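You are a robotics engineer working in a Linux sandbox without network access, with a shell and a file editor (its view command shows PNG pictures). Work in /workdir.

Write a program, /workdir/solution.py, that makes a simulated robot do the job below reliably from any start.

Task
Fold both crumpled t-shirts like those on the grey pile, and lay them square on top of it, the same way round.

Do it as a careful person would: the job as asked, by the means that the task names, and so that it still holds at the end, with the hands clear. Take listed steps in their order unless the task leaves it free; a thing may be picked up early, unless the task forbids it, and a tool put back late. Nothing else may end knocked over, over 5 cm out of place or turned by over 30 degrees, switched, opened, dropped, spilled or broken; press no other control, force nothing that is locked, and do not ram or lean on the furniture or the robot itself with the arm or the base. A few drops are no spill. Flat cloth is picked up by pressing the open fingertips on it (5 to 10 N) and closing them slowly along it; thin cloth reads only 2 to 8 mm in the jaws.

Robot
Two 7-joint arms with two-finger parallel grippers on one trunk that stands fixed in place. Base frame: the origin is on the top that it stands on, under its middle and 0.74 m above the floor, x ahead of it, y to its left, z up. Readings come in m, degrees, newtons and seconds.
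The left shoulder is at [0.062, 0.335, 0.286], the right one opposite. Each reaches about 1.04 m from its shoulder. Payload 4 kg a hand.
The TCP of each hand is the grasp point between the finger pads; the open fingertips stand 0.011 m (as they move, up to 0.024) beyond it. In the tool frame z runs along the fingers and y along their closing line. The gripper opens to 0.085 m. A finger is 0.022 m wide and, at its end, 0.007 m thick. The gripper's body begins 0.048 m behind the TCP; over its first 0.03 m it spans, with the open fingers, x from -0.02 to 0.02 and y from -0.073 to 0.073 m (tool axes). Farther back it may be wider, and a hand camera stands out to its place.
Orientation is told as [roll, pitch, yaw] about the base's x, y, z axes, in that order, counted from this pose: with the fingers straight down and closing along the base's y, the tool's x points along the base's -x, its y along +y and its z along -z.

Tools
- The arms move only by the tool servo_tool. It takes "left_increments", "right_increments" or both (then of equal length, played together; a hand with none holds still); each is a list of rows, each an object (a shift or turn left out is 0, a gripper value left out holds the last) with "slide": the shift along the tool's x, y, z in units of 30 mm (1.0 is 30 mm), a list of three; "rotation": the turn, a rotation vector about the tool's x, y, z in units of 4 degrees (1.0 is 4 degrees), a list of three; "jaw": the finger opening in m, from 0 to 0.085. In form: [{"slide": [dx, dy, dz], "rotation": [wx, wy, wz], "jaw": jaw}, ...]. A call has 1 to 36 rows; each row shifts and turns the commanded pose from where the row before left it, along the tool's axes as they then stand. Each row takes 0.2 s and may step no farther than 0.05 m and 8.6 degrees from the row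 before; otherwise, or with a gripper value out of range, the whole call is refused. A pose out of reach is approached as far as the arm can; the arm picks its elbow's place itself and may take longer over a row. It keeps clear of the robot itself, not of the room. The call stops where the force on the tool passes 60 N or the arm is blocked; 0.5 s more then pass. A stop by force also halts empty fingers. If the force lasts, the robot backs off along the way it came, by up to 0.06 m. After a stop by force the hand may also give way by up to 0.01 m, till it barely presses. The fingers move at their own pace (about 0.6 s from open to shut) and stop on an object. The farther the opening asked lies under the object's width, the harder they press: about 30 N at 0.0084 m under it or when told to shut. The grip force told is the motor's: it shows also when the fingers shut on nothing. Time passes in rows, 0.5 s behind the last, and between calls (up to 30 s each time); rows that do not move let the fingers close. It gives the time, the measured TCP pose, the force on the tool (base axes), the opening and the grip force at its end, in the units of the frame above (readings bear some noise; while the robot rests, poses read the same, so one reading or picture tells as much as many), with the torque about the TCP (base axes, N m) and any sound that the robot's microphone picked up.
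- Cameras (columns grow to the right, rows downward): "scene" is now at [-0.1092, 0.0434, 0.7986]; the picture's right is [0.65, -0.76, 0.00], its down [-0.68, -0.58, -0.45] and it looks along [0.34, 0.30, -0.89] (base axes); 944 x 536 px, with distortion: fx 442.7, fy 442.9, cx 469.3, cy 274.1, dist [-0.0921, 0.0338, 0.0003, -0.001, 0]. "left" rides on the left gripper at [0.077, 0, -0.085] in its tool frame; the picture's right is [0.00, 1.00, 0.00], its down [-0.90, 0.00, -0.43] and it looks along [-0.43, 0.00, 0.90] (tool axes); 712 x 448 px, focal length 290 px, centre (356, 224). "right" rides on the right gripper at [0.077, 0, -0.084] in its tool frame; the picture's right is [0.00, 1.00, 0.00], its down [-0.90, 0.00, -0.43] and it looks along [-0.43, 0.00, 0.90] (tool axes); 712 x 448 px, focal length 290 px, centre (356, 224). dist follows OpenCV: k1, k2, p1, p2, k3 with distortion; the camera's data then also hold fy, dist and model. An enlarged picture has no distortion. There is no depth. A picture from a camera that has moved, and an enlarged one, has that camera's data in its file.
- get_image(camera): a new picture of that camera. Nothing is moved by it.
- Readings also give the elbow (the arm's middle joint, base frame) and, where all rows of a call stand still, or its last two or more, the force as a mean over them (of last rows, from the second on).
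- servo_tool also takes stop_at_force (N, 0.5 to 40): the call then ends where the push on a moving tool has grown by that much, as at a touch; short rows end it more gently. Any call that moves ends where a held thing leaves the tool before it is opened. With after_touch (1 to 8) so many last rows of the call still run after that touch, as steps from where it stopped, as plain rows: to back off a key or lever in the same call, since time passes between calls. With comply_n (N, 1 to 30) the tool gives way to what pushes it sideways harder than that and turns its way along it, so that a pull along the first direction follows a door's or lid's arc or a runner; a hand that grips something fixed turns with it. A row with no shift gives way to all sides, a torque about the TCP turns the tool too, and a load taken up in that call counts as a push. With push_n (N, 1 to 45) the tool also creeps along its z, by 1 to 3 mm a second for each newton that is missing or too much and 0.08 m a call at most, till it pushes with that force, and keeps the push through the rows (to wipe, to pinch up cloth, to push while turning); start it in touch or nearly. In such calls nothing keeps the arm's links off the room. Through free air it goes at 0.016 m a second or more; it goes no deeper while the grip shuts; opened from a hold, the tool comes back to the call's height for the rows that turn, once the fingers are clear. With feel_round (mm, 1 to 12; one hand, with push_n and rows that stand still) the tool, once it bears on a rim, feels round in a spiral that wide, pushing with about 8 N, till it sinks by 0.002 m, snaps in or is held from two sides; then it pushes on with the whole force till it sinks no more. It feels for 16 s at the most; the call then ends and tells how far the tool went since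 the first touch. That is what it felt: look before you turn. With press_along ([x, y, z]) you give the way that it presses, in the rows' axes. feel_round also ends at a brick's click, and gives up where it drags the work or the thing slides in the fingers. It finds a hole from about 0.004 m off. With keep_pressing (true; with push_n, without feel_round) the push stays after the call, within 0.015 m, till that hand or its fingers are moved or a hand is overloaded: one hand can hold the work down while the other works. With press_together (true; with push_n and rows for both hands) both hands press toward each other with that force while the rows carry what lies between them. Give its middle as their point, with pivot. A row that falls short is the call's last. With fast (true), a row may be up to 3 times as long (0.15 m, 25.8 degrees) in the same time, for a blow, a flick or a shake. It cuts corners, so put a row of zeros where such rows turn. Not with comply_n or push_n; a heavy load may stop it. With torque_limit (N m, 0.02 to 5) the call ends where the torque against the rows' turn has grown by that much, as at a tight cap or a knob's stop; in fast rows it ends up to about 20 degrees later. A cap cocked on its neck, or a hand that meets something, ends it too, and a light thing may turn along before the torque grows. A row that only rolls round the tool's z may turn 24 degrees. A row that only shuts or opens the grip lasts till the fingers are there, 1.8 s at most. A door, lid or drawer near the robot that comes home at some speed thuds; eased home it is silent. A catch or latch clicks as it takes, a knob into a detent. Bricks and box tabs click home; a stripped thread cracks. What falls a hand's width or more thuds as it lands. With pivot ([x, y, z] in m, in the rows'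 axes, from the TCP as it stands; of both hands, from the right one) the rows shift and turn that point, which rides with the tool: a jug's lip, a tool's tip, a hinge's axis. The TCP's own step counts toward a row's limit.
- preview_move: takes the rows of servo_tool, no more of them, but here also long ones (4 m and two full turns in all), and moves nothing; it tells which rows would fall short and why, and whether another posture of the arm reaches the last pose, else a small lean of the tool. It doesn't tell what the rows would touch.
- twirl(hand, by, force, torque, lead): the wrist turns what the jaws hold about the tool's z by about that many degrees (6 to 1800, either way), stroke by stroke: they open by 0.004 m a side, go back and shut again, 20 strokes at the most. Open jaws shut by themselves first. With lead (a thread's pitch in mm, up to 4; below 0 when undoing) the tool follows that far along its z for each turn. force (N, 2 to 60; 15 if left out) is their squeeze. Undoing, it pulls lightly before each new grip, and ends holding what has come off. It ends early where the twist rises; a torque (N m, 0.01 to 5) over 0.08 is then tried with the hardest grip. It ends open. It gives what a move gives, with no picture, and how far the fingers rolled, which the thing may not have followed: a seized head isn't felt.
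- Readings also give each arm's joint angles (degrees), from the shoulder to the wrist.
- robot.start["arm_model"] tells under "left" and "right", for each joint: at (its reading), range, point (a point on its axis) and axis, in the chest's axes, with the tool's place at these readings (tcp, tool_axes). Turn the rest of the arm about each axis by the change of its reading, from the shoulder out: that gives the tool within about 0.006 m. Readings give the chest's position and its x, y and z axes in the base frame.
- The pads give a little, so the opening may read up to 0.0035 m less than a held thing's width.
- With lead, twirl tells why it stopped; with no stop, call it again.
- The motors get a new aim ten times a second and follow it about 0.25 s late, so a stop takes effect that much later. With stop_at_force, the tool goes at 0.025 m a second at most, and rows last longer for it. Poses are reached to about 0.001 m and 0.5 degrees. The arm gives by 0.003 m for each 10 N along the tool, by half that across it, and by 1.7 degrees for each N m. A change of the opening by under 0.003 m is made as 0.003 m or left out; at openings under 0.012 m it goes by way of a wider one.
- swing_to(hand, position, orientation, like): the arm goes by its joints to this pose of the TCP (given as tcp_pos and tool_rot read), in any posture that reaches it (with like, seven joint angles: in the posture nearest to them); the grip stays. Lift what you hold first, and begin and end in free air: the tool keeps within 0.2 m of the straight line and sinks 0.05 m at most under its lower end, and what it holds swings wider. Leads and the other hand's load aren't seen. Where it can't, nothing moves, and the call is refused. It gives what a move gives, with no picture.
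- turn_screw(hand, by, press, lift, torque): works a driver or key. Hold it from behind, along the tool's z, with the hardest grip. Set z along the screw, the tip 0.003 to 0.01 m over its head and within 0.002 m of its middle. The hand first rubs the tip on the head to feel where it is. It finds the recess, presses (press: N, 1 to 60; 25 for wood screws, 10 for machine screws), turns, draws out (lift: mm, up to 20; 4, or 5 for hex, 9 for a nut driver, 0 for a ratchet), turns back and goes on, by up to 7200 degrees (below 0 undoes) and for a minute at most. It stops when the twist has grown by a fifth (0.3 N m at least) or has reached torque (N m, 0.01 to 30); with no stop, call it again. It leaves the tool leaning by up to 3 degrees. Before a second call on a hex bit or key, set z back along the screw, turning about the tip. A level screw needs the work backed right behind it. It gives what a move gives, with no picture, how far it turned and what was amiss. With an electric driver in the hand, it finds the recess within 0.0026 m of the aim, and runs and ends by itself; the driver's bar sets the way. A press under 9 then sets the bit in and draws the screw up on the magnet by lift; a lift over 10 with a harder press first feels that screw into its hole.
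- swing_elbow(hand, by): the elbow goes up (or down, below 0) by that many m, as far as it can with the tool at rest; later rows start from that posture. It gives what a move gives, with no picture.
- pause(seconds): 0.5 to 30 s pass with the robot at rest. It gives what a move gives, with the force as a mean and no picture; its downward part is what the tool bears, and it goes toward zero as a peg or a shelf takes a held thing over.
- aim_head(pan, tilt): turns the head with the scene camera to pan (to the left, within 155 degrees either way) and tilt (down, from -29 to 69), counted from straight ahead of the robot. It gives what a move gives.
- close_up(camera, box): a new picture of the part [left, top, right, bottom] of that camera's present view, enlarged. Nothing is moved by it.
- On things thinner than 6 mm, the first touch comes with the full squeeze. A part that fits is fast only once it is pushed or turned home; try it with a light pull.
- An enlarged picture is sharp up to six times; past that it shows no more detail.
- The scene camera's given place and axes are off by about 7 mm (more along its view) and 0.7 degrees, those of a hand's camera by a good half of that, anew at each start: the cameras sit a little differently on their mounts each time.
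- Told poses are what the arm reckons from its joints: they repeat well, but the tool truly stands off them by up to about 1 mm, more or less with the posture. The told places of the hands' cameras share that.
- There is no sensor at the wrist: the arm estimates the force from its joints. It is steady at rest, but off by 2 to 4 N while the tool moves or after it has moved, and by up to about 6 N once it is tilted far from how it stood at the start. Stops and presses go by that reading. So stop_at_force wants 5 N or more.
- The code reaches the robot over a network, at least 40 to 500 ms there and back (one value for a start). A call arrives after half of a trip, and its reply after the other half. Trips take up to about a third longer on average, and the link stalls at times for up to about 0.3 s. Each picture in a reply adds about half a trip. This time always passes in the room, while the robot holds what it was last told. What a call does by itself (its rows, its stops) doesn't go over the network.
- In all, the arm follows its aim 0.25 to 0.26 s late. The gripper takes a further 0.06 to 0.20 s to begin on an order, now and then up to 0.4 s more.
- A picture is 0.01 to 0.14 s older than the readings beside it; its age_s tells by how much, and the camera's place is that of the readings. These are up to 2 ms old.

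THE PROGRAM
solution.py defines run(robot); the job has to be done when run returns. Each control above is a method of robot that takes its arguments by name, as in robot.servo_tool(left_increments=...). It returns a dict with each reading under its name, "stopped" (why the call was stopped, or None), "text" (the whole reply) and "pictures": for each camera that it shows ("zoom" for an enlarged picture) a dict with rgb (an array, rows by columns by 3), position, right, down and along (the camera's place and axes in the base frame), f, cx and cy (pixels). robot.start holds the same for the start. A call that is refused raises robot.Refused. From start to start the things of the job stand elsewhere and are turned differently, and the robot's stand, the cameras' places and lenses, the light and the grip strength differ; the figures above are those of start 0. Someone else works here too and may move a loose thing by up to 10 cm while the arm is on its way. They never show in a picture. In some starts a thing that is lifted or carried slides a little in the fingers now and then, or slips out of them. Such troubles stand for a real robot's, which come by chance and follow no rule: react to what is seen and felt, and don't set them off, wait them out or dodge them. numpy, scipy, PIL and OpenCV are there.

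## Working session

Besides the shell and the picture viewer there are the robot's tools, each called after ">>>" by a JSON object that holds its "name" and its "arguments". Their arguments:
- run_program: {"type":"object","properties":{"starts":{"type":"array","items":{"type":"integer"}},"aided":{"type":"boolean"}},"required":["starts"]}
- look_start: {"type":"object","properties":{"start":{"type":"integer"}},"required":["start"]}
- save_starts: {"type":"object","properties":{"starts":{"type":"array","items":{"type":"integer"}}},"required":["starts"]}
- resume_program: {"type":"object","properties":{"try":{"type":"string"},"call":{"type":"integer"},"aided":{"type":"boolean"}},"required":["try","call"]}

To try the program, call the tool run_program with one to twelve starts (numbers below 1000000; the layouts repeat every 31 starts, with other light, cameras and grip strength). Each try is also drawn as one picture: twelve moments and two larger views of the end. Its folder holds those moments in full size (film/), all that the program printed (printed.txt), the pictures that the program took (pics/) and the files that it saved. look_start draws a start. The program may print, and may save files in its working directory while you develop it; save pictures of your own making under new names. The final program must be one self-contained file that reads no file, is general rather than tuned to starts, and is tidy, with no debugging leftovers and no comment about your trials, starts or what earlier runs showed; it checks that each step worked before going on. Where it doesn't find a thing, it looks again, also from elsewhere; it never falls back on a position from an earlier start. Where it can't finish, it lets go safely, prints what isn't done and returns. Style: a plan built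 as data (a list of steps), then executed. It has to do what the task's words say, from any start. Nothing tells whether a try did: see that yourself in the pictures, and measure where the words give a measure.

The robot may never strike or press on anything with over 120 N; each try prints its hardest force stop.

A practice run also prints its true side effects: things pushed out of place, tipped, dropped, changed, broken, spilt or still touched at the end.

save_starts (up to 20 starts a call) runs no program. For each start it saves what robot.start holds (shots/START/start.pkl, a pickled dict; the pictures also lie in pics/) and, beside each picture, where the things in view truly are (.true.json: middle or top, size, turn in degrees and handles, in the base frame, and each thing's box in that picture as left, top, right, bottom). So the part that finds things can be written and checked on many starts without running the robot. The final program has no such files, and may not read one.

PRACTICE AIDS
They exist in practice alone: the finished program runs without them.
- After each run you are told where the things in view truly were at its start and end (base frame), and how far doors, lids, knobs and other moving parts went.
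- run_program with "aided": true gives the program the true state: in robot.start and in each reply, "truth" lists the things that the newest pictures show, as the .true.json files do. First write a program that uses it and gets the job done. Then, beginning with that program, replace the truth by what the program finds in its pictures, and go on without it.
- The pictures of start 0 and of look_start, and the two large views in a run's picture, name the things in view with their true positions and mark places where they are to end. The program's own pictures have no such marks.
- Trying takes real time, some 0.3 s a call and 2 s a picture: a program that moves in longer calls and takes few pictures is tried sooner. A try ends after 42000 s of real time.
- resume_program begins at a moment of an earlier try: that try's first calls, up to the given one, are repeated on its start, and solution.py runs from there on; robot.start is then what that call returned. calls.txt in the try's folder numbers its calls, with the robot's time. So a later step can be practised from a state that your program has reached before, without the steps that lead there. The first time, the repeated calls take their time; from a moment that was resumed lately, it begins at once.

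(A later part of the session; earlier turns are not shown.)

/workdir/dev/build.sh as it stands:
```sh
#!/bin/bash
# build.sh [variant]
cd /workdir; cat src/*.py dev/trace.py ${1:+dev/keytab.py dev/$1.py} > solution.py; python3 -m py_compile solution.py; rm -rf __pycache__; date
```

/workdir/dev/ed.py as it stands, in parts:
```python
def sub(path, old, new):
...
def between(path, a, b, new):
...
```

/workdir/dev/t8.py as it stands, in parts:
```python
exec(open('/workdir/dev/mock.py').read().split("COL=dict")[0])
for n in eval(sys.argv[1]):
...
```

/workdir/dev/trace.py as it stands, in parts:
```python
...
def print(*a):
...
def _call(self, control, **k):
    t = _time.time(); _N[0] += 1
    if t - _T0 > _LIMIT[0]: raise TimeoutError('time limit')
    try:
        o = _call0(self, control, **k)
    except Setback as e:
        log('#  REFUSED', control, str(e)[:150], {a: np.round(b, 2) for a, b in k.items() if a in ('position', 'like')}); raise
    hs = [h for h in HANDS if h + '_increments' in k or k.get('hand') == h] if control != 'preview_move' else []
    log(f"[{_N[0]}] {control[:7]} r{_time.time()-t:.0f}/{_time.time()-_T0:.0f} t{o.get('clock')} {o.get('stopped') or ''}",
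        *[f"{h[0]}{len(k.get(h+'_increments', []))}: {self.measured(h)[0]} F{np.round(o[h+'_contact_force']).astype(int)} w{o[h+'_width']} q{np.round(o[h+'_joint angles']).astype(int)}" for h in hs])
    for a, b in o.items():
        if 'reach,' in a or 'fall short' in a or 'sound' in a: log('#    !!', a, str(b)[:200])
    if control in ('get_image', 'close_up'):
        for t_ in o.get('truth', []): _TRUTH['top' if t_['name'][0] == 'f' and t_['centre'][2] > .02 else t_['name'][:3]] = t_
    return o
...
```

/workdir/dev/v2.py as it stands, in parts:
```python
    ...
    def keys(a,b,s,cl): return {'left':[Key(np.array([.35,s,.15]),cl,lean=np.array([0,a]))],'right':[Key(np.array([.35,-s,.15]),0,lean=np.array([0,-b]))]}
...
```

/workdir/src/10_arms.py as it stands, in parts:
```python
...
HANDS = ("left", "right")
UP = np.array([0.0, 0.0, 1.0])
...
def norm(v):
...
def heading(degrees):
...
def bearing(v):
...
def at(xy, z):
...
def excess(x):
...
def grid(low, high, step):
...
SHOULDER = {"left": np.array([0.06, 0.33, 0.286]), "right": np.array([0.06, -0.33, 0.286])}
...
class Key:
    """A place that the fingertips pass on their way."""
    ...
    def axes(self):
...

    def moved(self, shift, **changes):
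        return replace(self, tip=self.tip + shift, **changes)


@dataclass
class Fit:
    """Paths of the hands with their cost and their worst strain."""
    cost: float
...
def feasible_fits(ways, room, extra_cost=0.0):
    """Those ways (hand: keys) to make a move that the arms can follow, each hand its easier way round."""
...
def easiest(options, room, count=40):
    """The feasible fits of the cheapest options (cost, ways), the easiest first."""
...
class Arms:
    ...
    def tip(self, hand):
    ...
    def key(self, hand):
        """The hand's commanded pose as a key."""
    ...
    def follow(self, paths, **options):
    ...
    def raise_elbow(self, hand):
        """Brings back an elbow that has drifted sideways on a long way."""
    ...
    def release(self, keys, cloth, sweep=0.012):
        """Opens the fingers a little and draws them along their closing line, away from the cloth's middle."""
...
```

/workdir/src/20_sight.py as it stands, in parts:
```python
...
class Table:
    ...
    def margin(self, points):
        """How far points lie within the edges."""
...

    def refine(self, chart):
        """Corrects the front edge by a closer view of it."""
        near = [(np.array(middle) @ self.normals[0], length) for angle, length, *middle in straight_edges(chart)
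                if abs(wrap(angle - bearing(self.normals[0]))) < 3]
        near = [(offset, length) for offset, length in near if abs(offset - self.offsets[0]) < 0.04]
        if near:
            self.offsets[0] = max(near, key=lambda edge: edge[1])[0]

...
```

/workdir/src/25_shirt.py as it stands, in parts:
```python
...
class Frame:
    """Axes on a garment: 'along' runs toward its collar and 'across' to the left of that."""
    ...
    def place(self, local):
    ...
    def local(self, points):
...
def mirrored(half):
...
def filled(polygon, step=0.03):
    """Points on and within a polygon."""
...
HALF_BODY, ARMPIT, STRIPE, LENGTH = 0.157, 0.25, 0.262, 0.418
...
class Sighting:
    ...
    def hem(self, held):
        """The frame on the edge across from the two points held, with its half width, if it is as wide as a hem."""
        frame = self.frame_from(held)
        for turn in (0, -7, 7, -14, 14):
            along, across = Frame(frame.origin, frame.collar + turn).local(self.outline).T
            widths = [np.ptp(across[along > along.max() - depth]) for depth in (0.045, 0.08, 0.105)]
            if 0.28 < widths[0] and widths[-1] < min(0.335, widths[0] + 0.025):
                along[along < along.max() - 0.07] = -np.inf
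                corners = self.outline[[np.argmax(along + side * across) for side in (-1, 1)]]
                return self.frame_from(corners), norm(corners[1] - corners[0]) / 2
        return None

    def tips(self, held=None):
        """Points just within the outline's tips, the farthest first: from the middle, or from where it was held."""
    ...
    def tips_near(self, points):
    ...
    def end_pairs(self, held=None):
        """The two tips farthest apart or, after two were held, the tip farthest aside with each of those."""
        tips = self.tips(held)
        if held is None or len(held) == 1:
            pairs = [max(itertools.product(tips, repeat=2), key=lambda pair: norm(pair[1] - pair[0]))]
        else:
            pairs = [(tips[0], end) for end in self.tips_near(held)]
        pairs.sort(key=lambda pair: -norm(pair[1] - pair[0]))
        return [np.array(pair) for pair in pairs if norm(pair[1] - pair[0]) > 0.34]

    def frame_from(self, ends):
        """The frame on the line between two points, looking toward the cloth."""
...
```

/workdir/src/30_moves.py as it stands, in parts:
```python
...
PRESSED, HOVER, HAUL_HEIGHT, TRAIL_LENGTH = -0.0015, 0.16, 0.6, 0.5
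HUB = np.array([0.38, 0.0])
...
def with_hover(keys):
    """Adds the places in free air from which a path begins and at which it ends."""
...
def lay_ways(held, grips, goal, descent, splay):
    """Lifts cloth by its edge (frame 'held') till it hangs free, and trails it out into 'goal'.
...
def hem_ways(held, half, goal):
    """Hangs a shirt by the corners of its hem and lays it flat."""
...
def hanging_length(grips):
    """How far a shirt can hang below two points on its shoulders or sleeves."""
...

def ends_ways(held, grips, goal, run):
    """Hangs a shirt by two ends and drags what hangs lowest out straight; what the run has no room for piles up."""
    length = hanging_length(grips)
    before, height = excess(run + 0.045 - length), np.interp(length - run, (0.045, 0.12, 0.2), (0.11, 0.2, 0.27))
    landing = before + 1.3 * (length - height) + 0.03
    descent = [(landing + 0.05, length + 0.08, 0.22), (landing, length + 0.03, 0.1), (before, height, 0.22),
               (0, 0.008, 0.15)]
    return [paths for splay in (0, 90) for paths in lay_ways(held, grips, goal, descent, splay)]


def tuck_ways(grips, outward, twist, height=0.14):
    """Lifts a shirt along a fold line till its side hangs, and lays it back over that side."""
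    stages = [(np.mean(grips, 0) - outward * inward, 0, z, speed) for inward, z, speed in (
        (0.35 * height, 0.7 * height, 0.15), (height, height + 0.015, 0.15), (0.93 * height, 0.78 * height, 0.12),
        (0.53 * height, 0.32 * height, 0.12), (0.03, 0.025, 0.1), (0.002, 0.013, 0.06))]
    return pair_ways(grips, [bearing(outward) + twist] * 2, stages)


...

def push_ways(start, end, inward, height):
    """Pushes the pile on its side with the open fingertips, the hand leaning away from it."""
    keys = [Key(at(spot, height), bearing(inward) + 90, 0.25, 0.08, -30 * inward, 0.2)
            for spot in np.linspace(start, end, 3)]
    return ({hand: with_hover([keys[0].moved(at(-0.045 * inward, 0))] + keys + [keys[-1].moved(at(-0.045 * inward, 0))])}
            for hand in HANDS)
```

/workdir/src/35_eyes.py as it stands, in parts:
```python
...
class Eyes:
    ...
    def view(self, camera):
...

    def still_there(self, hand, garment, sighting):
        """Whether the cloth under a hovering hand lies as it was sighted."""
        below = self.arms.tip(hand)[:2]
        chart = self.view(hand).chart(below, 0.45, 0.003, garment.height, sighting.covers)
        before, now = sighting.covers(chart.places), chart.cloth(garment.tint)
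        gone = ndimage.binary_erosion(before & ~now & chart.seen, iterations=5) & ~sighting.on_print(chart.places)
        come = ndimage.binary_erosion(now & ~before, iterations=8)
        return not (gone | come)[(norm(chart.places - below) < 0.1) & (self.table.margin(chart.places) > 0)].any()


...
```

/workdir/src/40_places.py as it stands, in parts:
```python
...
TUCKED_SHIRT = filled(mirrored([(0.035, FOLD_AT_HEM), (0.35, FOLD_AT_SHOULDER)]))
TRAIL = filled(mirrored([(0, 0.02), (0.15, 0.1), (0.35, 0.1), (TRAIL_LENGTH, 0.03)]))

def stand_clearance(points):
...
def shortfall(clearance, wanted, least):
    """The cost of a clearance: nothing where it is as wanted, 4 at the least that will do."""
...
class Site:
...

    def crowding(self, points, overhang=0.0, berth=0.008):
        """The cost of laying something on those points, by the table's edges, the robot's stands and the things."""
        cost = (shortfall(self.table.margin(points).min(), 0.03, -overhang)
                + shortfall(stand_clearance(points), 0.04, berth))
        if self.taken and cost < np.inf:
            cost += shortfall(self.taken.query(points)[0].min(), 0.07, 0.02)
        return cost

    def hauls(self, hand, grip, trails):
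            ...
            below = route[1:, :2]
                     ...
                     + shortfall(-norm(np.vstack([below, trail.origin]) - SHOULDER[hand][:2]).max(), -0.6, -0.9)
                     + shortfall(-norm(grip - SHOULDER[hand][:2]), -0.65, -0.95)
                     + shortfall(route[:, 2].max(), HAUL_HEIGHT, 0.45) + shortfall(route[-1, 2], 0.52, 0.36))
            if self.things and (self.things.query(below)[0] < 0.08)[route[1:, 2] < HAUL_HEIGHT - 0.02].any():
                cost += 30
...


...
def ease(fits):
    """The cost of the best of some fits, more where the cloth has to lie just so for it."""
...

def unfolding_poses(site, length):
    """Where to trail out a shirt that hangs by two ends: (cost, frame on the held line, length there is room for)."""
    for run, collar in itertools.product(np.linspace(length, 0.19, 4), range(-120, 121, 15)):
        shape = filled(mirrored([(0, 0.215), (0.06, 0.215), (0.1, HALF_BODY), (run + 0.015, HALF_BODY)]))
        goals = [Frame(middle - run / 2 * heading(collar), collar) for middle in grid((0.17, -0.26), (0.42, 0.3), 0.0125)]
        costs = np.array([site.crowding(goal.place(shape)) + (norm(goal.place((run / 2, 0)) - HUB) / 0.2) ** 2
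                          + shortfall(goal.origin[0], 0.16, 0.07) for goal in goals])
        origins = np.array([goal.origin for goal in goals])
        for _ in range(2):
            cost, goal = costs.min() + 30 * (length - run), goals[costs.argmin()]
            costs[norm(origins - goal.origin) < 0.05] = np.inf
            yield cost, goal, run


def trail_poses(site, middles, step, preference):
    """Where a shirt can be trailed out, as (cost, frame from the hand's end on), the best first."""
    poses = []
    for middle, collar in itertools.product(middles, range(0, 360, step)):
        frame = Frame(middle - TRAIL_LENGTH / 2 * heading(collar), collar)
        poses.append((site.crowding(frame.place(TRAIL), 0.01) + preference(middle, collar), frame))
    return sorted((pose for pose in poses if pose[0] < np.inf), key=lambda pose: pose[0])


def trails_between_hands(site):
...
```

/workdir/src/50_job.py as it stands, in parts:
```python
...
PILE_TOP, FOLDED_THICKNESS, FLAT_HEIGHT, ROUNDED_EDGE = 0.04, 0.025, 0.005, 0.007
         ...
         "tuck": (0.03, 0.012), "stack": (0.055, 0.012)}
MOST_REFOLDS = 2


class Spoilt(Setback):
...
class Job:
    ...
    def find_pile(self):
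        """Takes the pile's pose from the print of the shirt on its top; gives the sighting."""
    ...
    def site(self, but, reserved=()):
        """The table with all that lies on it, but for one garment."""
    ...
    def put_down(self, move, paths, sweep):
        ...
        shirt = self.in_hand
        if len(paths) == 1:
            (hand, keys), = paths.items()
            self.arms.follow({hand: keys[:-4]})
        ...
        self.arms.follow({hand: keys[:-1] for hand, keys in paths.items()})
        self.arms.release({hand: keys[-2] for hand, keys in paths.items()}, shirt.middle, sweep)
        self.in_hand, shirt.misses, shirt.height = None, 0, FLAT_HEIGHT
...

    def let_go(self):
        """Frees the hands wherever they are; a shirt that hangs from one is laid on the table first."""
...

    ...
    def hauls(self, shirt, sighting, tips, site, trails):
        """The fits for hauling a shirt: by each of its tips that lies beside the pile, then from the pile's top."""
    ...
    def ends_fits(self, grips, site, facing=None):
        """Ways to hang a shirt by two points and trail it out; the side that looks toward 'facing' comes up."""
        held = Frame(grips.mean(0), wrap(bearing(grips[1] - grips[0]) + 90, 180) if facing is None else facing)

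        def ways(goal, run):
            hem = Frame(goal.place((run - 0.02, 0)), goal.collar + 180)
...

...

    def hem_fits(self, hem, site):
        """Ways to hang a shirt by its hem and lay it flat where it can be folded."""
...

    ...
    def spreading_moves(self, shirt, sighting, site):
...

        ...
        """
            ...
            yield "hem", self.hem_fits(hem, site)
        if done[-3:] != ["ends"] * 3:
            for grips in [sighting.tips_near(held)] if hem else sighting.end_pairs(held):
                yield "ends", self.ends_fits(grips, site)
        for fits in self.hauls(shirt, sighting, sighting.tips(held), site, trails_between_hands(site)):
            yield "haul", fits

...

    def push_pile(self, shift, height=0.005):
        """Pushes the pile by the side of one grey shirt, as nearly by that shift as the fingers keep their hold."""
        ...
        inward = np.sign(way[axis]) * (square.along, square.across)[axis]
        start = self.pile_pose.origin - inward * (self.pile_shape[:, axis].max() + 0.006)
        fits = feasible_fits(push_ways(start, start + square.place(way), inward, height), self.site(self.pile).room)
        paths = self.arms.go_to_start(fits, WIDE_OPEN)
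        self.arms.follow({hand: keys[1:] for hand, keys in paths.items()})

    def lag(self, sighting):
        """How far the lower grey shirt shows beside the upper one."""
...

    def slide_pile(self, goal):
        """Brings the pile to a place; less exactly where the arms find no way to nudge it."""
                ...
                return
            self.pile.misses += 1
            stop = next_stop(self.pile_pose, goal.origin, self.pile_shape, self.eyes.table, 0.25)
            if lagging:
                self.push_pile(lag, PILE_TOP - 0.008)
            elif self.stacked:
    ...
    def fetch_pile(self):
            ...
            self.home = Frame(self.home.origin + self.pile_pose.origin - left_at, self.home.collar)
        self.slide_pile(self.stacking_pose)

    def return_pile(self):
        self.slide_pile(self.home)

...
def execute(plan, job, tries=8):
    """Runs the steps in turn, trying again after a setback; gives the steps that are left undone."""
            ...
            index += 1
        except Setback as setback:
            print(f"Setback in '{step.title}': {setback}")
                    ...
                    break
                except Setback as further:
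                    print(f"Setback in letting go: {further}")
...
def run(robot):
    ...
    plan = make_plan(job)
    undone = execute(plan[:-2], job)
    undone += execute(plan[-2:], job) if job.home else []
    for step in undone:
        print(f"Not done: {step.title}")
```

```bash
cd /workdir && cp -r src /tmp/src_038 && mkdir -p bak && cp -r src bak/src_038 && cat dev/ed.py dev/mock.py && python3 - <<'EOF'
exec(open('dev/ed.py').read())
# --- table: how cloth reaches the edge, as the head sees it
sub(35,'''    def still_there(self''','''    def hangs_over_edge(self, garment):
        """Whether the head's camera sees a garment reach the table's edge."""
        chart = self.view("scene").chart(garment.middle, 0.5, 0.004)
        table = replace(self.table, offsets=self.table.offsets.copy())
        table.refine(chart)
        cloth = ndimage.binary_opening(chart.cloth(garment.tint))
        return (np.abs(table.margin(chart.places[cloth])) < 0.014).any()

    def still_there(self''')
between(30,'def ends_ways','def tuck_ways','''def ends_ways(held, grips, goal, spare):
    """Hangs a shirt by two ends and drags what hangs lowest out straight, the more gently the more room is spare."""
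    length, before = hanging_length(grips), np.clip(spare + 0.04, 0, 0.1)
    landing = before + 1.3 * length - 0.11
    descent = [(landing + 0.05, length + 0.08, 0.22), (landing, length + 0.03, 0.1), (before, 0.11, 0.22),
               (0, 0.008, 0.15)]
    return [paths for splay in (0, 90) for paths in lay_ways(held, grips, goal, descent, splay)]


''')
between(40,'def unfolding_poses','def trail_poses','''def unfolding_poses(site, length):
    """Where to trail out a shirt that hangs by two ends: (cost, frame on the held line, room spare at its far end)."""
    near, whole = (filled(mirrored([(0, 0.215), (0.06, 0.215), (0.1, HALF_BODY), (end, HALF_BODY)]))
                   for end in (0.14, length + 0.015))

    def spare(goal):
        return site.table.margin(goal.place(whole)).min()

    def cramped(goal):
        return (site.crowding(goal.place(whole), resting=goal.place(near)) + 40 * excess(0.03 - spare(goal))
                + shortfall(goal.origin[0], 0.16, 0.07) + (norm(goal.place((length / 2, 0)) - HUB) / 0.2) ** 2)

    for collar in range(-120, 121, 15):
        goals = [Frame(middle - length / 2 * heading(collar), collar)
                 for middle in grid((0.17, -0.26), (0.42, 0.3), 0.0125)]
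        costs, origins = np.array([cramped(goal) for goal in goals]), np.array([goal.origin for goal in goals])
        for _ in range(3):
            cost, goal = costs.min(), goals[costs.argmin()]
            costs[norm(origins - goal.origin) < 0.03] = np.inf
            yield cost, goal, spare(goal)


''')
between(40,'    def crowding','        if self.taken and','''    def crowding(self, points, overhang=0.0, berth=0.008, resting=None):
        """The cost of laying something on those points, by the robot's stands, the things and the table's edges.

        Where only a part of it has to rest on the table, 'resting' gives the points of that part.
        """
        cost = (shortfall(self.table.margin(points if resting is None else resting).min(), 0.03, -overhang)
                + shortfall(stand_clearance(points), 0.04, berth))
''')
sub(40,'''        poses.append((site.crowding(frame.place(TRAIL), 0.01) + preference(middle, collar), frame))''',
'''        landing = site.table.margin(frame.place([(0, 0), (TRAIL_LENGTH + 0.08, 0)])).min()
        poses.append((site.crowding(frame.place(TRAIL), 0.01) + shortfall(landing, 0.15, 0.09)
                      + preference(middle, collar), frame))''')
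sub(25,'(0.045, 0.08, 0.105)','(0.035, 0.055, 0.075)')
sub(25,'''        else:
            pairs = [(tips[0], end) for end in self.tips_near(held)]''','''        elif abs(self.frame_from(held).local(tips[0])[0]) > 0.1:
            pairs = [(tips[0], end) for end in self.tips_near(held)]
        else:
            return []''')
between(50,'        def ways(goal, run):','    def hem_fits','''        length = hanging_length(grips)

        def ways(goal, spare):
            hem = Frame(goal.place((length - 0.02 - excess(-spare), 0)), goal.collar + 180)
            if (layings := ends_ways(held, grips, goal, spare)) and any(
                    ease(feasible_fits(hem_ways(hem, HALF_BODY, body), site.room)) < 20 for _, body in self.work_poses):
                yield from layings

        return easiest([(cost + (goal.collar / 50) ** 2, ways(goal, spare))
                        for cost, goal, spare in unfolding_poses(site, length)], site.room, 80)

''')
sub(50,'''else facing)

        length''','''else facing)
        length''')
between(50,'        if len(paths) == 1:\n            (hand, keys), = paths.items()','        self.arms.release(','''        halt = {"haul": -4, "ends": -2, "sleeves": -2}.get(move, 0)
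        self.arms.follow({hand: keys[:halt] for hand, keys in paths.items()})
        if move == "haul":
            self.arms.raise_elbow(*paths)
        elif halt:
            self.draw_onto_table(shirt)
        self.arms.follow({hand: keys[halt:-1] for hand, keys in paths.items()})
''')
sub(50,'''    def let_go(self):''','''    def draw_onto_table(self, shirt):
        """Raises both hands till the shirt that they drag no longer hangs over the table's edge."""
        for _ in range(6):
            if not self.eyes.hangs_over_edge(shirt):
                return
            self.arms.follow({hand: [self.arms.key(hand).moved(0.028 * UP)] for hand in HANDS})

    def let_go(self):''')
sub(50,'''        if done[-3:] != ["ends"] * 3:''','''        if done[-2:] != ["ends"] * 2 or hem and done[-3] != "ends":''')
EOF
grep -n "0.34" src/25_shirt.py
```

```text
def sub(path, old, new):
    path='/workdir/src/'+[f for f in __import__('os').listdir('/workdir/src') if f.startswith(str(path))][0] if isinstance(path,int) else path
    s=open(path).read(); assert s.count(old)==1,(path,old,s.count(old)); open(path,'w').write(s.replace(old,new))
def between(path, a, b, new):
    path='/workdir/src/'+[f for f in __import__('os').listdir('/workdir/src') if f.startswith(str(path))][0] if isinstance(path,int) else path
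    s=open(path).read(); i=s.index(a); j=s.index(b,i+1) if b else len(s); open(path,'w').write(s[:i]+new+s[j:])
exec(open('/workdir/dev/lib.py').read())
import traceback
YAW=(1,3,4,5,9,11,12,16,26,29)
FRONT={**{n:.51 for n in(2,17,18,19,20,23,27,28)},**{n:.46 for n in(0,8,14,15,21,24,25,30)},13:.41,6:.36,10:.36,22:.36,7:.31,**{n:.36 for n in YAW}}
def truth(n):
    T={}
    for f in glob.glob(f'/workdir/shots/{n}/pics/*.true.json'):
        for t in json.load(open(f))['things']: T[t['name'][:3]]=t
    return T
class World:
    def __init__(s,n):
        T=truth(n); s.rng=np.random.default_rng(n+int(sys.argv[2]) if len(sys.argv)>2 else n)
        if n not in PILES or n==2:
            a=45 if n in YAW else 90; PILES[n]=(*(heading(a-90)*(FRONT[n]-.181)+heading(a)*(heading(a)@T['tea']['centre'][:2]+.3)),a)
        s.table=table_of(n); s.pile=Frame(np.array(PILES[n][:2]),PILES[n][2]+91); s.home=s.pile.origin.copy(); s.S={}; s.top=None
        for k in('red','tea'):
            c=np.array(T[k]['centre'][:2]); F=Frame(c,bearing(T[k]['own_corners'][3][:2]-c))
            s.S[k]=dict(poly=F.place(np.vstack([[.135,0],.1*heading(np.arange(40,330,20))])),body=None,up=False)
COL=dict(red=(130,62,75),tea=(50,88,90),grey=(90,97,112))
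class MView:
    axes=np.eye(3)
    def chart(s,centre,half,cell,z=0,covered=None):
        st=np.arange(-half,half,cell); P=np.stack(np.meshgrid(st,st),-1)+centre; on=W.table.margin(P)>0
        im=np.where(on[...,None],220,150).repeat(3,2).astype(np.uint8); fill=lambda p,c:cv2.fillPoly(im,[np.int32(np.round((p-P[0,0])/cell))],c)
        fill(W.pile.place(mirrored([(-.109,.089),(.109,.089)])),COL[W.top or 'grey']); fill(W.pile.place(mirrored([(-.059,.061),(-.045,.061)])),(215,170,85))
        for k,S in W.S.items():
            fill(S['poly'],COL[k])
            if S['up'] and not S.get('hid'): fill(S['body'].place(mirrored([(STRIPE-.007,.061),(STRIPE+.007,.061)])),(215,170,85))
        return Chart(P,im,on|True,on)
Eyes.view=lambda s,c:MView()
class MRobot:
    class Refused(Exception): pass
    def __init__(s,n): s.start=pickle.load(open(f'/workdir/shots/{n}/start.pkl','rb')); s.r=dict(s.start); s.n=0
    def out(s,**k): s.n+=1; return {**s.r,'stopped':None,'text':'',**k}
    def aim_head(s,**k): return s.out()
    pause=preview_move=aim_head
    def swing_to(s,hand,position,orientation,like): s.r[hand+'_tcp_pos']=position; s.r[hand+'_tool_rot']=orientation; return s.out()
    def servo_tool(s,**k):
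        for h in HANDS:
            p=np.array(s.r[h+'_tcp_pos']); R=Rotation.from_euler('xyz',s.r[h+'_tool_rot'],degrees=True).as_matrix()@FINGERS_DOWN
            for r in k.get(h+'_increments',[]):
                assert norm(np.array(r['slide']))*.03<=.05 and norm(np.array(r['rotation']))*4<=8.6,r
                p=p+R@r['slide']*.03; R=R@Rotation.from_rotvec(np.array(r['rotation'])*4,degrees=True).as_matrix()
                if 'jaw' in r: assert 0<=r['jaw']<=.085,r; s.r[h+'_width']=max(.003,r['jaw']+.0002)
            s.r[h+'_tcp_pos']=p.tolist(); s.r[h+'_tool_rot']=Rotation.from_matrix(R@FINGERS_DOWN).as_euler('xyz',degrees=True).tolist()
        return s.out(stopped='force' if 'stop_at_force' in k else None)
_carry=Job.carry
def carry(s,name,shirt,sighting,fits):
    fr=sys._getframe(1); k='red' if shirt.tint[0]>0 else 'tea'; S=W.S[k]
    OUT.append(f"{name[:4]} "+(f"{fits[0].cost:.0f}/{fits[0].worst:.1f}" if fits else 'NONE'))
    assert len(shirt.moves)<12
    _carry(s,name,shirt,sighting,fits); P=list(fits[0].paths.values()); m=lambda i:np.mean([p[i].tip[:2] for p in P],0)
    if len(P)==1:
        S.update(poly=Frame(m(-2),bearing(m(-4)-m(-2))).place(mirrored([(-.015,.005),(.15,.09),(.3,.09),(.45,.005)])),up=False); OUT[-1]+=str(np.round((m(-2)+m(-4))/2,2))
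    elif name in('ends','hem','sleeves'):
        ln=lambda i:P[1][i].tip[:2]-P[0][i].tip[:2]
        d=left_of(unit(ln(-2))); sg=np.sign(d@(m(-5)-m(-2))); d*=sg
        if name!='hem': Lh=hanging_length([p[1].tip[:2] for p in P]); rn=Lh-(np.interp(P[0][-3].tip[2],(.11,.2,.27),(.045,.12,.2))-norm(m(-3)-m(-2))); B=Frame(m(-2)+rn*d,bearing(-d)); up=(k=='red')^(len(sys.argv)>2) if name=='ends' else S['up']^(sg==np.sign(left_of(ln(1))@S['body'].along)); OUT[-1]+=f' g{bearing(d):.0f} r{rn:.2f}'; poly=np.minimum(PATTERN,[rn+.025,1])
        else: B=Frame(m(-2)-d*.01,bearing(d)); up=S['up']^(sg!=np.sign(left_of(ln(1))@S['body'].along)); poly=PATTERN; OUT[-1]+=f' c{B.collar%360:.0f}{np.round(B.place((.21,0)),2)}'
        S.update(poly=B.place(poly),body=B,up=up,hid=name!='hem')
    elif name.startswith('tuck'):
        sd=fr.f_locals['side']; L=S['body'].local(resampled(S['poly'],.005)); L[:,1]=sd*np.minimum(sd*L[:,1],.09); S['poly']=S['body'].place(L)
    else: W.top=k; del W.S[k]; OUT[-1]+=str(np.round(W.pile.origin,2))
Job.carry=carry
_go=Arms.go_to_start
def go(s,fits,*a):
    name=sys._getframe(1).f_code.co_name
    if 'pile' in name:
        OUT.append(name[:3]+(f" {list(fits[0].paths)[0][0]}{fits[0].cost:.0f}/{fits[0].worst:.1f}" if fits else ' NONE'))
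        if fits: k=list(fits[0].paths.values())[0]; W.pile.origin=W.pile.origin+(k[-1].tip-k[0].tip)[:2]
    return _go(s,fits,*a)
Arms.go_to_start=go
_hf=Job.hem_fits
def hf(s,hem,site):
    f=_hf(s,hem,site)
    if not f:
        __name__='x'; G=dict(__name__='x'); exec(open('/workdir/dev/t12.py').read(),G)
        OUT.append(f'NOHEM{hem[0].origin.round(2)}c{hem[0].collar:.0f} '+__import__('re').sub(r' roll.*?\] lean.*?\]','',why(G['best'](hem_ways(*hem,s.work_poses[0][1]),site.room),site.room)))
    return f
Job.hem_fits=hf
_rf=Job.ready_to_fold
def rf(s,S,site):
    r=_rf(s,S,site); B=S.body()
    if B and not r: OUT.append(f"NR open{[int(S.is_open(B,d)) for d in(-1,1)]} tuck{[len(tuck_fits(B,d,S.fold_grips(B,d),site)) for d in(-1,1)]} w{[S.half_widths(B,d,(.06,.13,.2)) for d in(-1,1)]} st{len(stack_fits(B,s.stacking_pose,s.top,site.table,.012))} c{B.collar:.0f}")
    return r
Job.ready_to_fold=rf
for n in eval(sys.argv[1]):
    W=World(n); OUT=[]; t=time.time(); _p=print; print=lambda x:OUT.append('!'+x.split(':')[-1][:25]) if 'Setback' in x or not OUT[-1].startswith('!') else None
    R=MRobot(n)
    try: run(R)
    except Exception: OUT.append("LOOP" if "len(shirt.moves)" in traceback.format_exc() else traceback.format_exc()[-500:])
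    print=_p; print(n,'%.0fs'%(time.time()-t),R.n,' | '.join(dict.fromkeys(OUT)),'END' if not W.S and norm(W.pile.origin-W.home)<.02 else 'FAIL',flush=True)
46:TUCKED_LEVELS = np.arange(0.05, 0.34, 0.02)
205:        return [np.array(pair) for pair in pairs if norm(pair[1] - pair[0]) > 0.34]
```

```bash
cd /workdir && export OMP_NUM_THREADS=1 && python3 - <<'EOF'
exec(open('dev/ed.py').read())
sub(40,'''        landing = site.table.margin(frame.place([(0, 0), (TRAIL_LENGTH + 0.08, 0)])).min()
        poses.append((site.crowding(frame.place(TRAIL), 0.01) + shortfall(landing, 0.15, 0.09)
                      + preference(middle, collar), frame))''','''        poses.append((site.crowding(frame.place(TRAIL), 0.01, -0.02) + preference(middle, collar), frame))''')
sub(40,'''(0.35, 0.1), (TRAIL_LENGTH, 0.03)]))''','''(0.35, 0.1), (TRAIL_LENGTH, 0.05)]))''')
sub(40,'''                     + shortfall(-norm(grip - SHOULDER[hand][:2]), -0.65, -0.95)
''','''                     + shortfall(-norm(grip - SHOULDER[hand][:2]), -0.65, -0.95)
                     + shortfall(self.table.margin([below[-1], trail.origin]).min(), 0.15, 0.085)
''')
between(30,'def push_ways',None,'''def push_ways(start, end, inward, height):
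    """Pushes the pile on its side with the open fingertips, the hand leaning away from it."""
    keys = [Key(at(spot, height), bearing(inward) + 90, 1.0, 0.08, -30 * inward, 0.2)
            for spot in (start - 0.055 * inward, *np.linspace(start, end, 3), end - 0.055 * inward)]
    return ({hand: with_hover(keys)} for hand in HANDS)
''')
sub(10,'''    def moved(self, shift, **changes):
        return replace(self, tip=self.tip + shift, **changes)
''','''    def moved(self, shift, **changes):
        return replace(self, tip=self.tip + shift, **changes)

    def for_open_fingers(self):
        """The key that brings the lowest corner of the wide open fingertips to this one's height."""
        return self.moved(np.abs(self.axes[2]) @ (0.011, 0.046, -0.0125) * UP)
''')
sub(50,'''    def push_pile(self, shift, height=0.005):''','''    def push_pile(self, shift, height=0.001):''')
sub(50,'''(self.pile_shape[:, axis].max() + 0.006)''','''(self.pile_shape[:, axis].max() - 0.004)''')
sub(50,'''        self.arms.follow({hand: keys[1:] for hand, keys in paths.items()})

    def lag''','''        self.arms.follow({hand: [key.for_open_fingers() for key in keys[1:]] for hand, keys in paths.items()})

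    def lag''')
between(50,'    def slide_pile','            self.pile.misses += 1','''    def slide_pile(self, goal, within):
        """Brings the pile to a place; less exactly where it resists or the arms find no way to nudge it."""
        sighting = self.find_pile()
        for attempt in range(8):
            lag, lenient = self.lag(sighting), self.pile.misses or attempt > 3
            lagging = not self.stacked and not lenient and norm(lag) > 0.022
            if not lagging and norm(self.pile_pose.origin - goal.origin) < (0.03 if lenient else within):
                self.pile.misses = 0
                return
''')
sub(50,'self.slide_pile(self.stacking_pose)','self.slide_pile(self.stacking_pose, 0.014)')
sub(50,'self.slide_pile(self.home)','self.slide_pile(self.home, 0.022)')
sub(50,'self.push_pile(lag, PILE_TOP - 0.008)','self.push_pile(lag, PILE_TOP - 0.014)')
sub('/workdir/dev/mock.py',"rn=Lh-(np.interp(P[0][-3].tip[2],(.11,.2,.27),(.045,.12,.2))-norm(m(-3)-m(-2)));","rn=max(r for r in np.arange(.05,Lh,.005) if W.table.margin(Frame(m(-2),bearing(d)).place(mirrored([(r,.157)]))).min()>.02);")
sub('/workdir/dev/mock.py',"if fits: k=list(fits[0].paths.values())[0]; W.pile.origin","if fits: k=list(fits[0].paths.values())[0]; OUT[-1]+=' tilt%.0f'%max(57*abs(x.axes[2,1]) for x in k[1:-1]); W.pile.origin")
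sub('/workdir/dev/mock.py',"OUT[-1]+=str(np.round((m(-2)+m(-4))/2,2))","OUT[-1]+=str(np.round(m(-4),2))+str(np.round(m(-2),2))")
sub('/workdir/dev/mock.py',"<.02 else 'FAIL'","<.03 else 'FAIL'")
EOF
(timeout 570 python3 dev/mock.py 7,13,5 > /tmp/m1.txt 2>&1 &) ; timeout 570 python3 dev/mock.py 6,0,16 > /tmp/m2.txt 2>&1; sleep 5; cat /tmp/m1.txt /tmp/m2.txt
```

```text
7 53s 284 haul 24/0.9[-0.22  0.93][-0.22  0.35] | haul 7/0.6[ 0.17 -0.21][0.17 0.37] | ends 12/0.5 g-0 r0.16 | hem 3/0.4 c90[ 0.22 -0.03] | slee 15/0.5 g15 r0.14 | hem 4/0.6 c90[ 0.22 -0.03] | tuck 2/0.3 | tuck 13/0.1 | tow l0/0.0 tilt0 | stac 11/0.8[0.21 0.55] | haul 21/0.7[ 0.17 -0.21][0.17 0.37] | ends 12/0.5 g0 r0.16 | hem 3/0.3 c90[ 0.22 -0.03] | pus NONE | ! the arms find no way to  FAIL
13 180s 280 haul 10/0.6[-0.22  0.27][-0.22  0.85] | haul 4/0.5[ 0.25 -0.21][0.25 0.37] | ends 7/0.2 g-0 r0.26 | hem 3/0.5 c90[0.26 0.03] | slee 10/0.5 g77 r0.28 | hem 6/0.9 c105[0.24 0.06] | tuck 1/0.1 | tow l0/0.0 tilt0 | stac 7/0.3[0.28 0.52] | haul 17/1.0[0.26 0.57][ 0.23 -0.2 ] | ends 7/0.2 g0 r0.26 | tuck 1/0.2 | tuck 0/0.1 | stac 8/0.3[0.28 0.52] | pus l15/1.0 tilt6 | pus l10/0.6 tilt4 END
5 143s 270 haul 6/0.4[0.49 0.89][0.08 0.48] | haul 3/0.2[0.45 0.37][ 0.16 -0.14] | ends 2/0.1 g-30 r0.31 | hem 2/0.4 c135[0.36 0.18] | slee 8/0.4 g-120 r0.34 | hem 3/0.6 c135[0.34 0.15] | tuck 1/0.1 | tow l0/0.4 tilt0 | tow l0/0.0 tilt0 | stac 6/0.2[0.67 0.34] | tuck 1/0.2 | tuck 0/0.1 | stac 7/0.2[0.67 0.34] | pus l0/0.0 tilt0 | pus l0/0.1 tilt0 END
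6 183s 284 haul 14/0.8[-0.16  0.27][-0.16  0.85] | haul 5/0.6[ 0.21 -0.21][0.21 0.37] | ends 9/0.2 g-0 r0.21 | hem 3/0.5 c90[0.24 0.03] | slee 13/0.5 g62 r0.16 | hem 11/1.0 c105[0.21 0.06] | tuck 2/0.2 | tuck 1/0.1 | tow l0/0.0 tilt0 | stac 9/0.3[0.23 0.55] | haul 21/0.8[ 0.21 -0.21][0.21 0.37] | ends 9/0.2 g0 r0.21 | hem 3/0.4 c90[0.24 0.03] | tuck 0/0.1 | stac 10/0.4[0.23 0.55] | pus NONE | ! the arms find no way to  FAIL
0 175s 281 haul 8/0.7[-0.22  0.33][-0.22  0.91] | haul 3/0.7[0.33 0.37][ 0.33 -0.21] | ends 4/0.3 g0 r0.31 | hem 2/0.5 c105[0.29 0.  ] | slee 7/0.7 g61 r0.29 | hem 3/0.8 c105[0.28 0.03] | tuck 1/0.1 | tuck 0/0.0 | tow l0/0.0 tilt0 | stac 6/0.3[0.33 0.45] | haul 18/0.7[ 0.33 -0.29][0.33 0.29] | ends 4/0.3 g-0 r0.31 | tuck 1/0.2 | stac 6/0.4[0.33 0.45] | pus l3/0.6 tilt2 | pus l4/0.6 tilt2 END
16 148s 275 haul 8/0.6[0.49 0.89][0.08 0.48] | haul 3/0.2[0.45 0.37][ 0.16 -0.14] | ends 2/0.1 g-30 r0.31 | hem 2/0.6 c135[0.34 0.15] | slee 8/0.4 g120 r0.34 | hem 10/0.7 c75[0.33 0.15] | tuck 1/0.3 | tuck 0/0.0 | tow l1/1.0 tilt0 | tow l0/0.0 tilt0 | stac 8/0.3[0.67 0.35] | tuck 1/0.1 | stac 7/0.3[0.67 0.35] | pus l0/0.0 tilt0 | pus l0/0.4 tilt1 END
```

```bash
cd /workdir && export OMP_NUM_THREADS=1 && python3 - <<'EOF'
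exec(open('dev/ed.py').read())
between(30,'def push_ways',None,'''def push_ways(start, end, inward, height, level):
    """Pushes the pile on its side with the open fingertips, the hand leaning away from it."""
    keys = [Key(at(spot, height), bearing(inward) + 90, level, 0.08, -30 * inward, 0.2)
            for spot in (start - 0.05 * inward, *np.linspace(start, end, 3), end - 0.05 * inward)]
    return ({hand: with_hover(keys)} for hand in HANDS)
''')
sub(50,'''        fits = feasible_fits(push_ways(start, start + square.place(way), inward, height), self.site(self.pile).room)
''','''        end, room = start + square.place(way), self.site(self.pile).room
        fits = [fit for level in (1, 0.4, 0.15) for fit in feasible_fits(push_ways(start, end, inward, height, level), room)]
''')
EOF
(timeout 570 python3 dev/mock.py 7,10,30,2,17 > /tmp/m1.txt 2>&1 &) ; timeout 570 python3 dev/mock.py 6,22,14,1 > /tmp/m2.txt 2>&1; sleep 5; cat /tmp/m1.txt /tmp/m2.txt | sed 's/| tuck [^|]*//g;s/| hem [^|]*//g;s/| tow [^|]*//g'
```

```text
7 55s 274 haul 24/0.9[-0.22  0.93][-0.22  0.35] | haul 7/0.6[ 0.17 -0.21][0.17 0.37] | ends 12/0.5 g-0 r0.16 | slee 15/0.5 g15 r0.14 | stac 11/0.8[0.21 0.55] | haul 21/0.7[ 0.17 -0.21][0.17 0.37] | ends 12/0.5 g0 r0.16 | pus l26/1.0 tilt18 | pus l13/0.7 tilt2 END
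10 192s 299 haul 23/0.7[0.17 0.62][-0.34  0.78] | haul 6/0.4[-0.22  0.33][-0.22  0.91] | haul 4/0.5[ 0.21 -0.21][0.21 0.37] | ends 9/0.2 g-0 r0.21 | slee 13/0.5 g62 r0.16 | stac 9/0.3[0.23 0.55] | haul 20/0.7[ 0.21 -0.21][0.21 0.37] | ends 9/0.2 g0 r0.21 | stac 10/0.4[0.23 0.55] | pus r2/0.7 tilt0 | pus l17/0.8 tilt13 END
30 177s 208 haul 4/0.5[0.29 0.13][ 0.29 -0.45] | ends 4/0.4 g0 r0.28 | slee 14/0.7 g-62 r0.21 | NOHEM[ 0.3  -0.21]c118 38.6/1.28 l far@8.0=0.3 ; r cam@1.0=1.3 ; gap b1@8.5=0.028 | ends 10/1.0 g30 r0.27 | slee 14/0.7 | LOOP FAIL
2 90s 233 haul 3/0.3[0.29 0.29][ 0.29 -0.29] | ends 2/0.1 g0 r0.31 | slee 4/0.5 g1 r0.34 | stac 6/0.4[0.33 0.48] | haul 3/0.7[ 0.38 -0.32][0.23 0.24] | ends 2/0.1 g-0 r0.31 END
6 182s 268 haul 14/0.8[-0.16  0.27][-0.16  0.85] | haul 5/0.6[ 0.21 -0.21][0.21 0.37] | ends 9/0.2 g-0 r0.21 | slee 13/0.5 g62 r0.16 | stac 9/0.3[0.23 0.55] | haul 21/0.8[ 0.21 -0.21][0.21 0.37] | ends 9/0.2 g0 r0.21 | stac 10/0.4[0.23 0.55] | pus l19/0.9 tilt16 END
22 192s 286 haul 21/0.7[-0.16  0.93][-0.16  0.35] | haul 4/0.3[ 0.21 -0.17][0.21 0.41] | ends 9/0.2 g-0 r0.21 | slee 13/0.5 g62 r0.16 | stac 9/0.3[0.23 0.55] | haul 12/0.9[0.26 0.57][ 0.23 -0.2 ] | ends 9/0.2 g0 r0.21 | stac 10/0.4[0.23 0.55] | pus r4/0.9 tilt0 | pus l15/0.9 tilt3 END
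14 177s 295 haul 6/0.6[-0.16  0.99][-0.16  0.41] | haul 2/0.3[0.33 0.37][ 0.33 -0.21] | ends 4/0.3 g0 r0.31 | slee 7/0.7 g61 r0.34 | stac 6/0.3[0.33 0.45] | haul 9/0.9[0.26 0.57][ 0.23 -0.2 ] | ends 5/0.3 g0 r0.31 | stac 6/0.4[0.33 0.45] | pus r1/0.7 tilt1 | pus l5/0.6 tilt2 | pus l3/0.6 tilt1 END
```

```bash
cd /workdir && export OMP_NUM_THREADS=1 && python3 - <<'EOF'
exec(open('dev/ed.py').read())
sub(50,'''        end, room = start + square.place(way), self.site(self.pile).room
        fits = [fit for level in (1, 0.4, 0.15) for fit in feasible_fits(push_ways(start, end, inward, height, level), room)]
''','''        fits = easiest([(8 / level + 10 / share, push_ways(start, start + share * square.place(way), inward, height, level))
                        for level in (1, 0.4, 0.15) for share in (1, 0.6)], self.site(self.pile).room)
''')
sub(20,'''    def refine(self, chart):''','''    def run_from(self, points, direction, margin):
        """How far all the points can go in a direction and keep that margin."""
        gaps = self.offsets - margin - points @ self.normals.T
        return (gaps / np.maximum(self.normals @ direction, 1e-3)).min()

    def refine(self, chart):''')
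sub(40,'''        return site.table.margin(goal.place(whole)).min()
''','''        return site.table.run_from(goal.place(mirrored([(0, HALF_BODY)])), goal.along, 0.025) - length
''')
sub(40,'40 * excess(0.03 - spare(goal))','40 * excess(0.02 - spare(goal))')
sub(50,'length - 0.02 - excess(-spare)','length - 0.015 - excess(-spare)')
between(50,'        if done[-2:] != ["ends"] * 2 or hem','        for fits in self.hauls(shirt, sighting, sighting.tips(held)','''        if hem and done[-3:] != ["ends"] * 3:
            for facing in (sighting.frame_from(held).collar, None):
                yield "ends", self.ends_fits(sighting.tips_near(held), site, facing)
        elif done[-2:] != ["ends"] * 2:
            for grips in sighting.end_pairs(held):
                yield "ends", self.ends_fits(grips, site)
''')
EOF
cat > dev/mocks.sh <<'EOF'
#!/bin/bash
export OMP_NUM_THREADS=1; cd /workdir
python3 dev/mock.py $1 $3 > /tmp/m1.txt 2>&1 & python3 dev/mock.py $2 $3 > /tmp/m2.txt 2>&1; wait
cat /tmp/m1.txt /tmp/m2.txt | sed 's/| tuck [^|]*//g;s/| hem [^|]*//g;s/| tow [^|]*//g;s/| stac [^|]*//g;s/haul [^|]*| //g'
EOF
chmod +x dev/mocks.sh; dev/mocks.sh 7,30,13,27 6,0,18
```

```text
7 49s 279 ends 12/0.5 g-0 r0.16 | slee 15/0.5 g15 r0.14 | ends 12/0.5 g0 r0.16 | pus r27/0.6 tilt2 | pus l51/1.0 tilt15 | pus l28/0.7 tilt1 END
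30 76s 238 ends 4/0.2 g0 r0.28 | slee 18/1.0 g-47 r0.23 | ends 5/0.3 g-0 r0.28 END
13 182s 283 ends 7/0.2 g-0 r0.26 | slee 13/0.4 g62 r0.29 | ends 7/0.2 g0 r0.26 | pus r25/0.5 tilt0 | pus l38/0.6 tilt10 END
27 95s 236 ends 2/0.3 g0 r0.31 | slee 14/0.8 g-60 r0.33 | ends 3/0.3 g-0 r0.31 END
6 138s 274 ends 9/0.2 g-0 r0.21 | slee 18/0.5 g62 r0.19 | ends 9/0.2 g0 r0.21 | pus r28/0.8 tilt1 | pus l48/0.8 tilt13 END
0 154s 278 ends 4/0.3 g0 r0.31 | slee 7/0.7 g1 r0.31 | ends 4/0.3 g-0 r0.31 | pus l21/0.6 tilt2 | pus l22/0.6 tilt2 END
18 115s 238 ends 2/0.5 g0 r0.31 | slee 11/0.8 g-46 r0.34 | ends 3/0.5 g0 r0.31 END
```

```bash
cd /workdir && export OMP_NUM_THREADS=1 && python3 - <<'EOF'
exec(open('dev/ed.py').read())
between(35,'    def hangs_over_edge','    def still_there','''    def hangs_over_edge(self, garment, held):
        """Whether the head's camera sees a garment that trails from the line held reach the table's edge."""
        chart = self.view("scene").chart(garment.middle, 0.5, 0.004)
        table = replace(self.table, offsets=self.table.offsets.copy())
        table.refine(chart)
        cloth = chart.places[ndimage.binary_opening(chart.cloth(garment.tint))]
        return ((np.abs(table.margin(cloth)) < 0.014) & (held.local(cloth)[:, 0] > 0.15)).any()

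''')
sub(50,'''        for _ in range(6):
            if not self.eyes.hangs_over_edge(shirt):''','''        between = np.mean([self.arms.tip(hand)[:2] for hand in HANDS], 0)
        for _ in range(6):
            if not self.eyes.hangs_over_edge(shirt, Frame(between, bearing(shirt.middle - between))):''')
sub(50,'''        self.slide_pile(self.home, 0.022)''','''        if self.home:
            self.slide_pile(self.home, 0.022)''')
sub(50,'''    undone = execute(plan[:-2], job)
    undone += execute(plan[-2:], job) if job.home else []
    for step in undone:
        print(f"Not done: {step.title}")''','''    for steps in (plan[:-2], plan[-2:-1], plan[-1:]):  # the last two are due whatever came before
        for step in execute(steps, job):
            print(f"Not done: {step.title}")''')
sub(50,'except Setback as setback:','except TROUBLES as setback:')
sub(50,'except Setback as further:','except TROUBLES as further:')
sub(50,'MOST_REFOLDS = 2\n','MOST_REFOLDS = 2\nTROUBLES = (Setback, ValueError, IndexError, cv2.error)  # the latter come of a picture that makes no sense\n')
sub('/workdir/dev/trace.py',"raise TimeoutError('time limit')","raise TimeoutError('time limit')")
EOF
sed -i 's/_LIMIT = \[[0-9]*\]/_LIMIT = [2100]/' dev/trace.py; python3 dev/mock.py 7, | cut -c1-100,400-; dev/build.sh
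```

```text
7 51s 279 haul 24/0.9[-0.22  0.93][-0.22  0.35] | haul 7/0.6[ 0.17 -0.21][0.17 0.37] | ends 12/0.5 gl28/0.7 tilt1 END
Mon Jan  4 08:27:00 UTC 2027
```

>>> {"name": "run_program", "arguments": {"starts": [68,69,75], "aided": true}}

```text
start 68: the program ran to its end; ended at 557 s after 156 calls; force stops 0; side effects: teal tee is still touched; picture: runs/039_start68/film.png
truly, at the start (base frame, m): red t-shirt middle [0.176, -0.066, 0.026], its own corners (two of the hem, then the upper outer ends) [[0.157, -0.065, 0.001], [0.205, -0.111, 0.001], [0.236, -0.14, 0.005], [0.092, -0.013, 0.001]], the middle of its top edge [0.207, -0.177, 0.001], 24% lying open; teal t-shirt middle [0.208, 0.45, 0.026], its own corners (two of the hem, then the upper outer ends) [[0.218, 0.434, 0.001], [0.226, 0.5, 0.001], [0.23, 0.542, 0.005], [0.216, 0.351, 0.001]], the middle of its top edge [0.277, 0.542, 0.001], 24% lying open
truly, at the end (base frame, m): red t-shirt middle [-0.273, 0.715, 0.017], its own corners (two of the hem, then the upper outer ends) [[-0.262, 0.513, 0.005], [-0.248, 0.583, 0.004], [-0.344, 0.752, 0.012], [-0.182, 0.665, 0.001]], the middle of its top edge [-0.257, 0.896, 0.017], 36% lying open; teal t-shirt middle [0.178, -0.249, 0.011], its own corners (two of the hem, then the upper outer ends) [[0.381, -0.191, -0.008], [0.146, -0.024, 0.002], [-0.03, -0.2, 0.019], [0.27, -0.311, 0.01]], the middle of its top edge [0.198, -0.227, 0.006], 60% lying open
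crash

start 69: the program ran to its end; ended at 539 s after 172 calls; force stops 0; side effects: teal tee is still touched; picture: runs/039_start69/film.png
truly, at the start (base frame, m): red t-shirt middle [0.172, -0.002, 0.026], its own corners (two of the hem, then the upper outer ends) [[0.153, 0.001, 0.001], [0.198, -0.048, 0.001], [0.227, -0.079, 0.005], [0.092, 0.057, 0.001]], the middle of its top edge [0.196, -0.114, 0.001], 24% lying open; teal t-shirt middle [0.091, 0.634, 0.026], its own corners (two of the hem, then the upper outer ends) [[0.109, 0.627, 0.001], [0.075, 0.685, 0.001], [0.053, 0.721, 0.005], [0.157, 0.56, 0.001]], the middle of its top edge [0.091, 0.749, 0.001], 24% lying open
truly, at the end (base frame, m): red t-shirt middle [-0.222, 0.556, 0.014], its own corners (two of the hem, then the upper outer ends) [[-0.227, 0.761, 0.01], [-0.26, 0.739, 0.012], [-0.294, 0.474, 0.005], [-0.154, 0.54, 0.001]], the middle of its top edge [-0.204, 0.353, 0.024], 43% lying open; teal t-shirt middle [0.21, -0.032, -0.003], its own corners (two of the hem, then the upper outer ends) [[0.083, -0.254, 0.01], [0.33, -0.263, -0.034], [0.344, 0.064, -0.125], [0.024, 0.066, 0.001]], the middle of its top edge [0.215, 0.162, 0.002], 76% lying open
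crash

start 75: the program ran to its end; ended at 659 s after 173 calls; force stops 0; side effects: none; picture: runs/039_start75/film.png
truly, at the start (base frame, m): red t-shirt middle [0.258, -0.068, 0.026], its own corners (two of the hem, then the upper outer ends) [[0.24, -0.063, 0.001], [0.28, -0.117, 0.001], [0.306, -0.15, 0.005], [0.184, -0.003, 0.001]], the middle of its top edge [0.272, -0.182, 0.001], 24% lying open; teal t-shirt middle [0.182, 0.589, 0.026], its own corners (two of the hem, then the upper outer ends) [[0.194, 0.575, 0.001], [0.192, 0.642, 0.001], [0.19, 0.684, 0.005], [0.204, 0.493, 0.001]], the middle of its top edge [0.237, 0.69, 0.001], 24% lying open
truly, at the end (base frame, m): red t-shirt middle [-0.147, 0.509, 0.015], its own corners (two of the hem, then the upper outer ends) [[-0.136, 0.629, 0.002], [-0.141, 0.707, 0.002], [-0.185, 0.507, 0.042], [-0.055, 0.566, 0.002]], the middle of its top edge [-0.156, 0.355, 0.033], 37% lying open; teal t-shirt middle [0.256, 0.03, 0.001], its own corners (two of the hem, then the upper outer ends) [[0.089, -0.183, 0.002], [0.389, -0.199, 0.012], [0.431, 0.124, -0.077], [0.067, 0.162, 0.009]], the middle of its top edge [0.271, 0.227, 0.002], 90% lying open
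crash
```

```bash
cd /workdir && export OMP_NUM_THREADS=1; python3 dev/lg.py '039*'; python3 dev/seq.py 8 235 '039*'; grep -h "servo_t.* [lr]1: .* [lr]1: .*w0.00" runs/039*/log.txt | cut -c1-75 | awk '{printf "%s %s %s | ", $1,$3,$0~/./?substr($0,index($0,": ["),25):""}'
```

```text
68: HHHEMSrE TimeoutError: time limit r2178 end
69: HrHEMSMt TimeoutError: time limit r2106 end
75: H [46 the arms find no way to make the move] H [64 the arms find no way to make the move] HrHEMSM TimeoutError: time limit r2116 end
17
[82] r8/657 : [0.126 0.218 0.138] F[  | [84] r14/674 : [0.125 0.218 0.166] F[- | [125] r14/1496 : [0.122 0.128 0.139] F[  | [127] r22/1521 : [0.122 0.128 0.167] F[  | [129] r22/1545 : [0.122 0.128 0.195] F[2 | 
```

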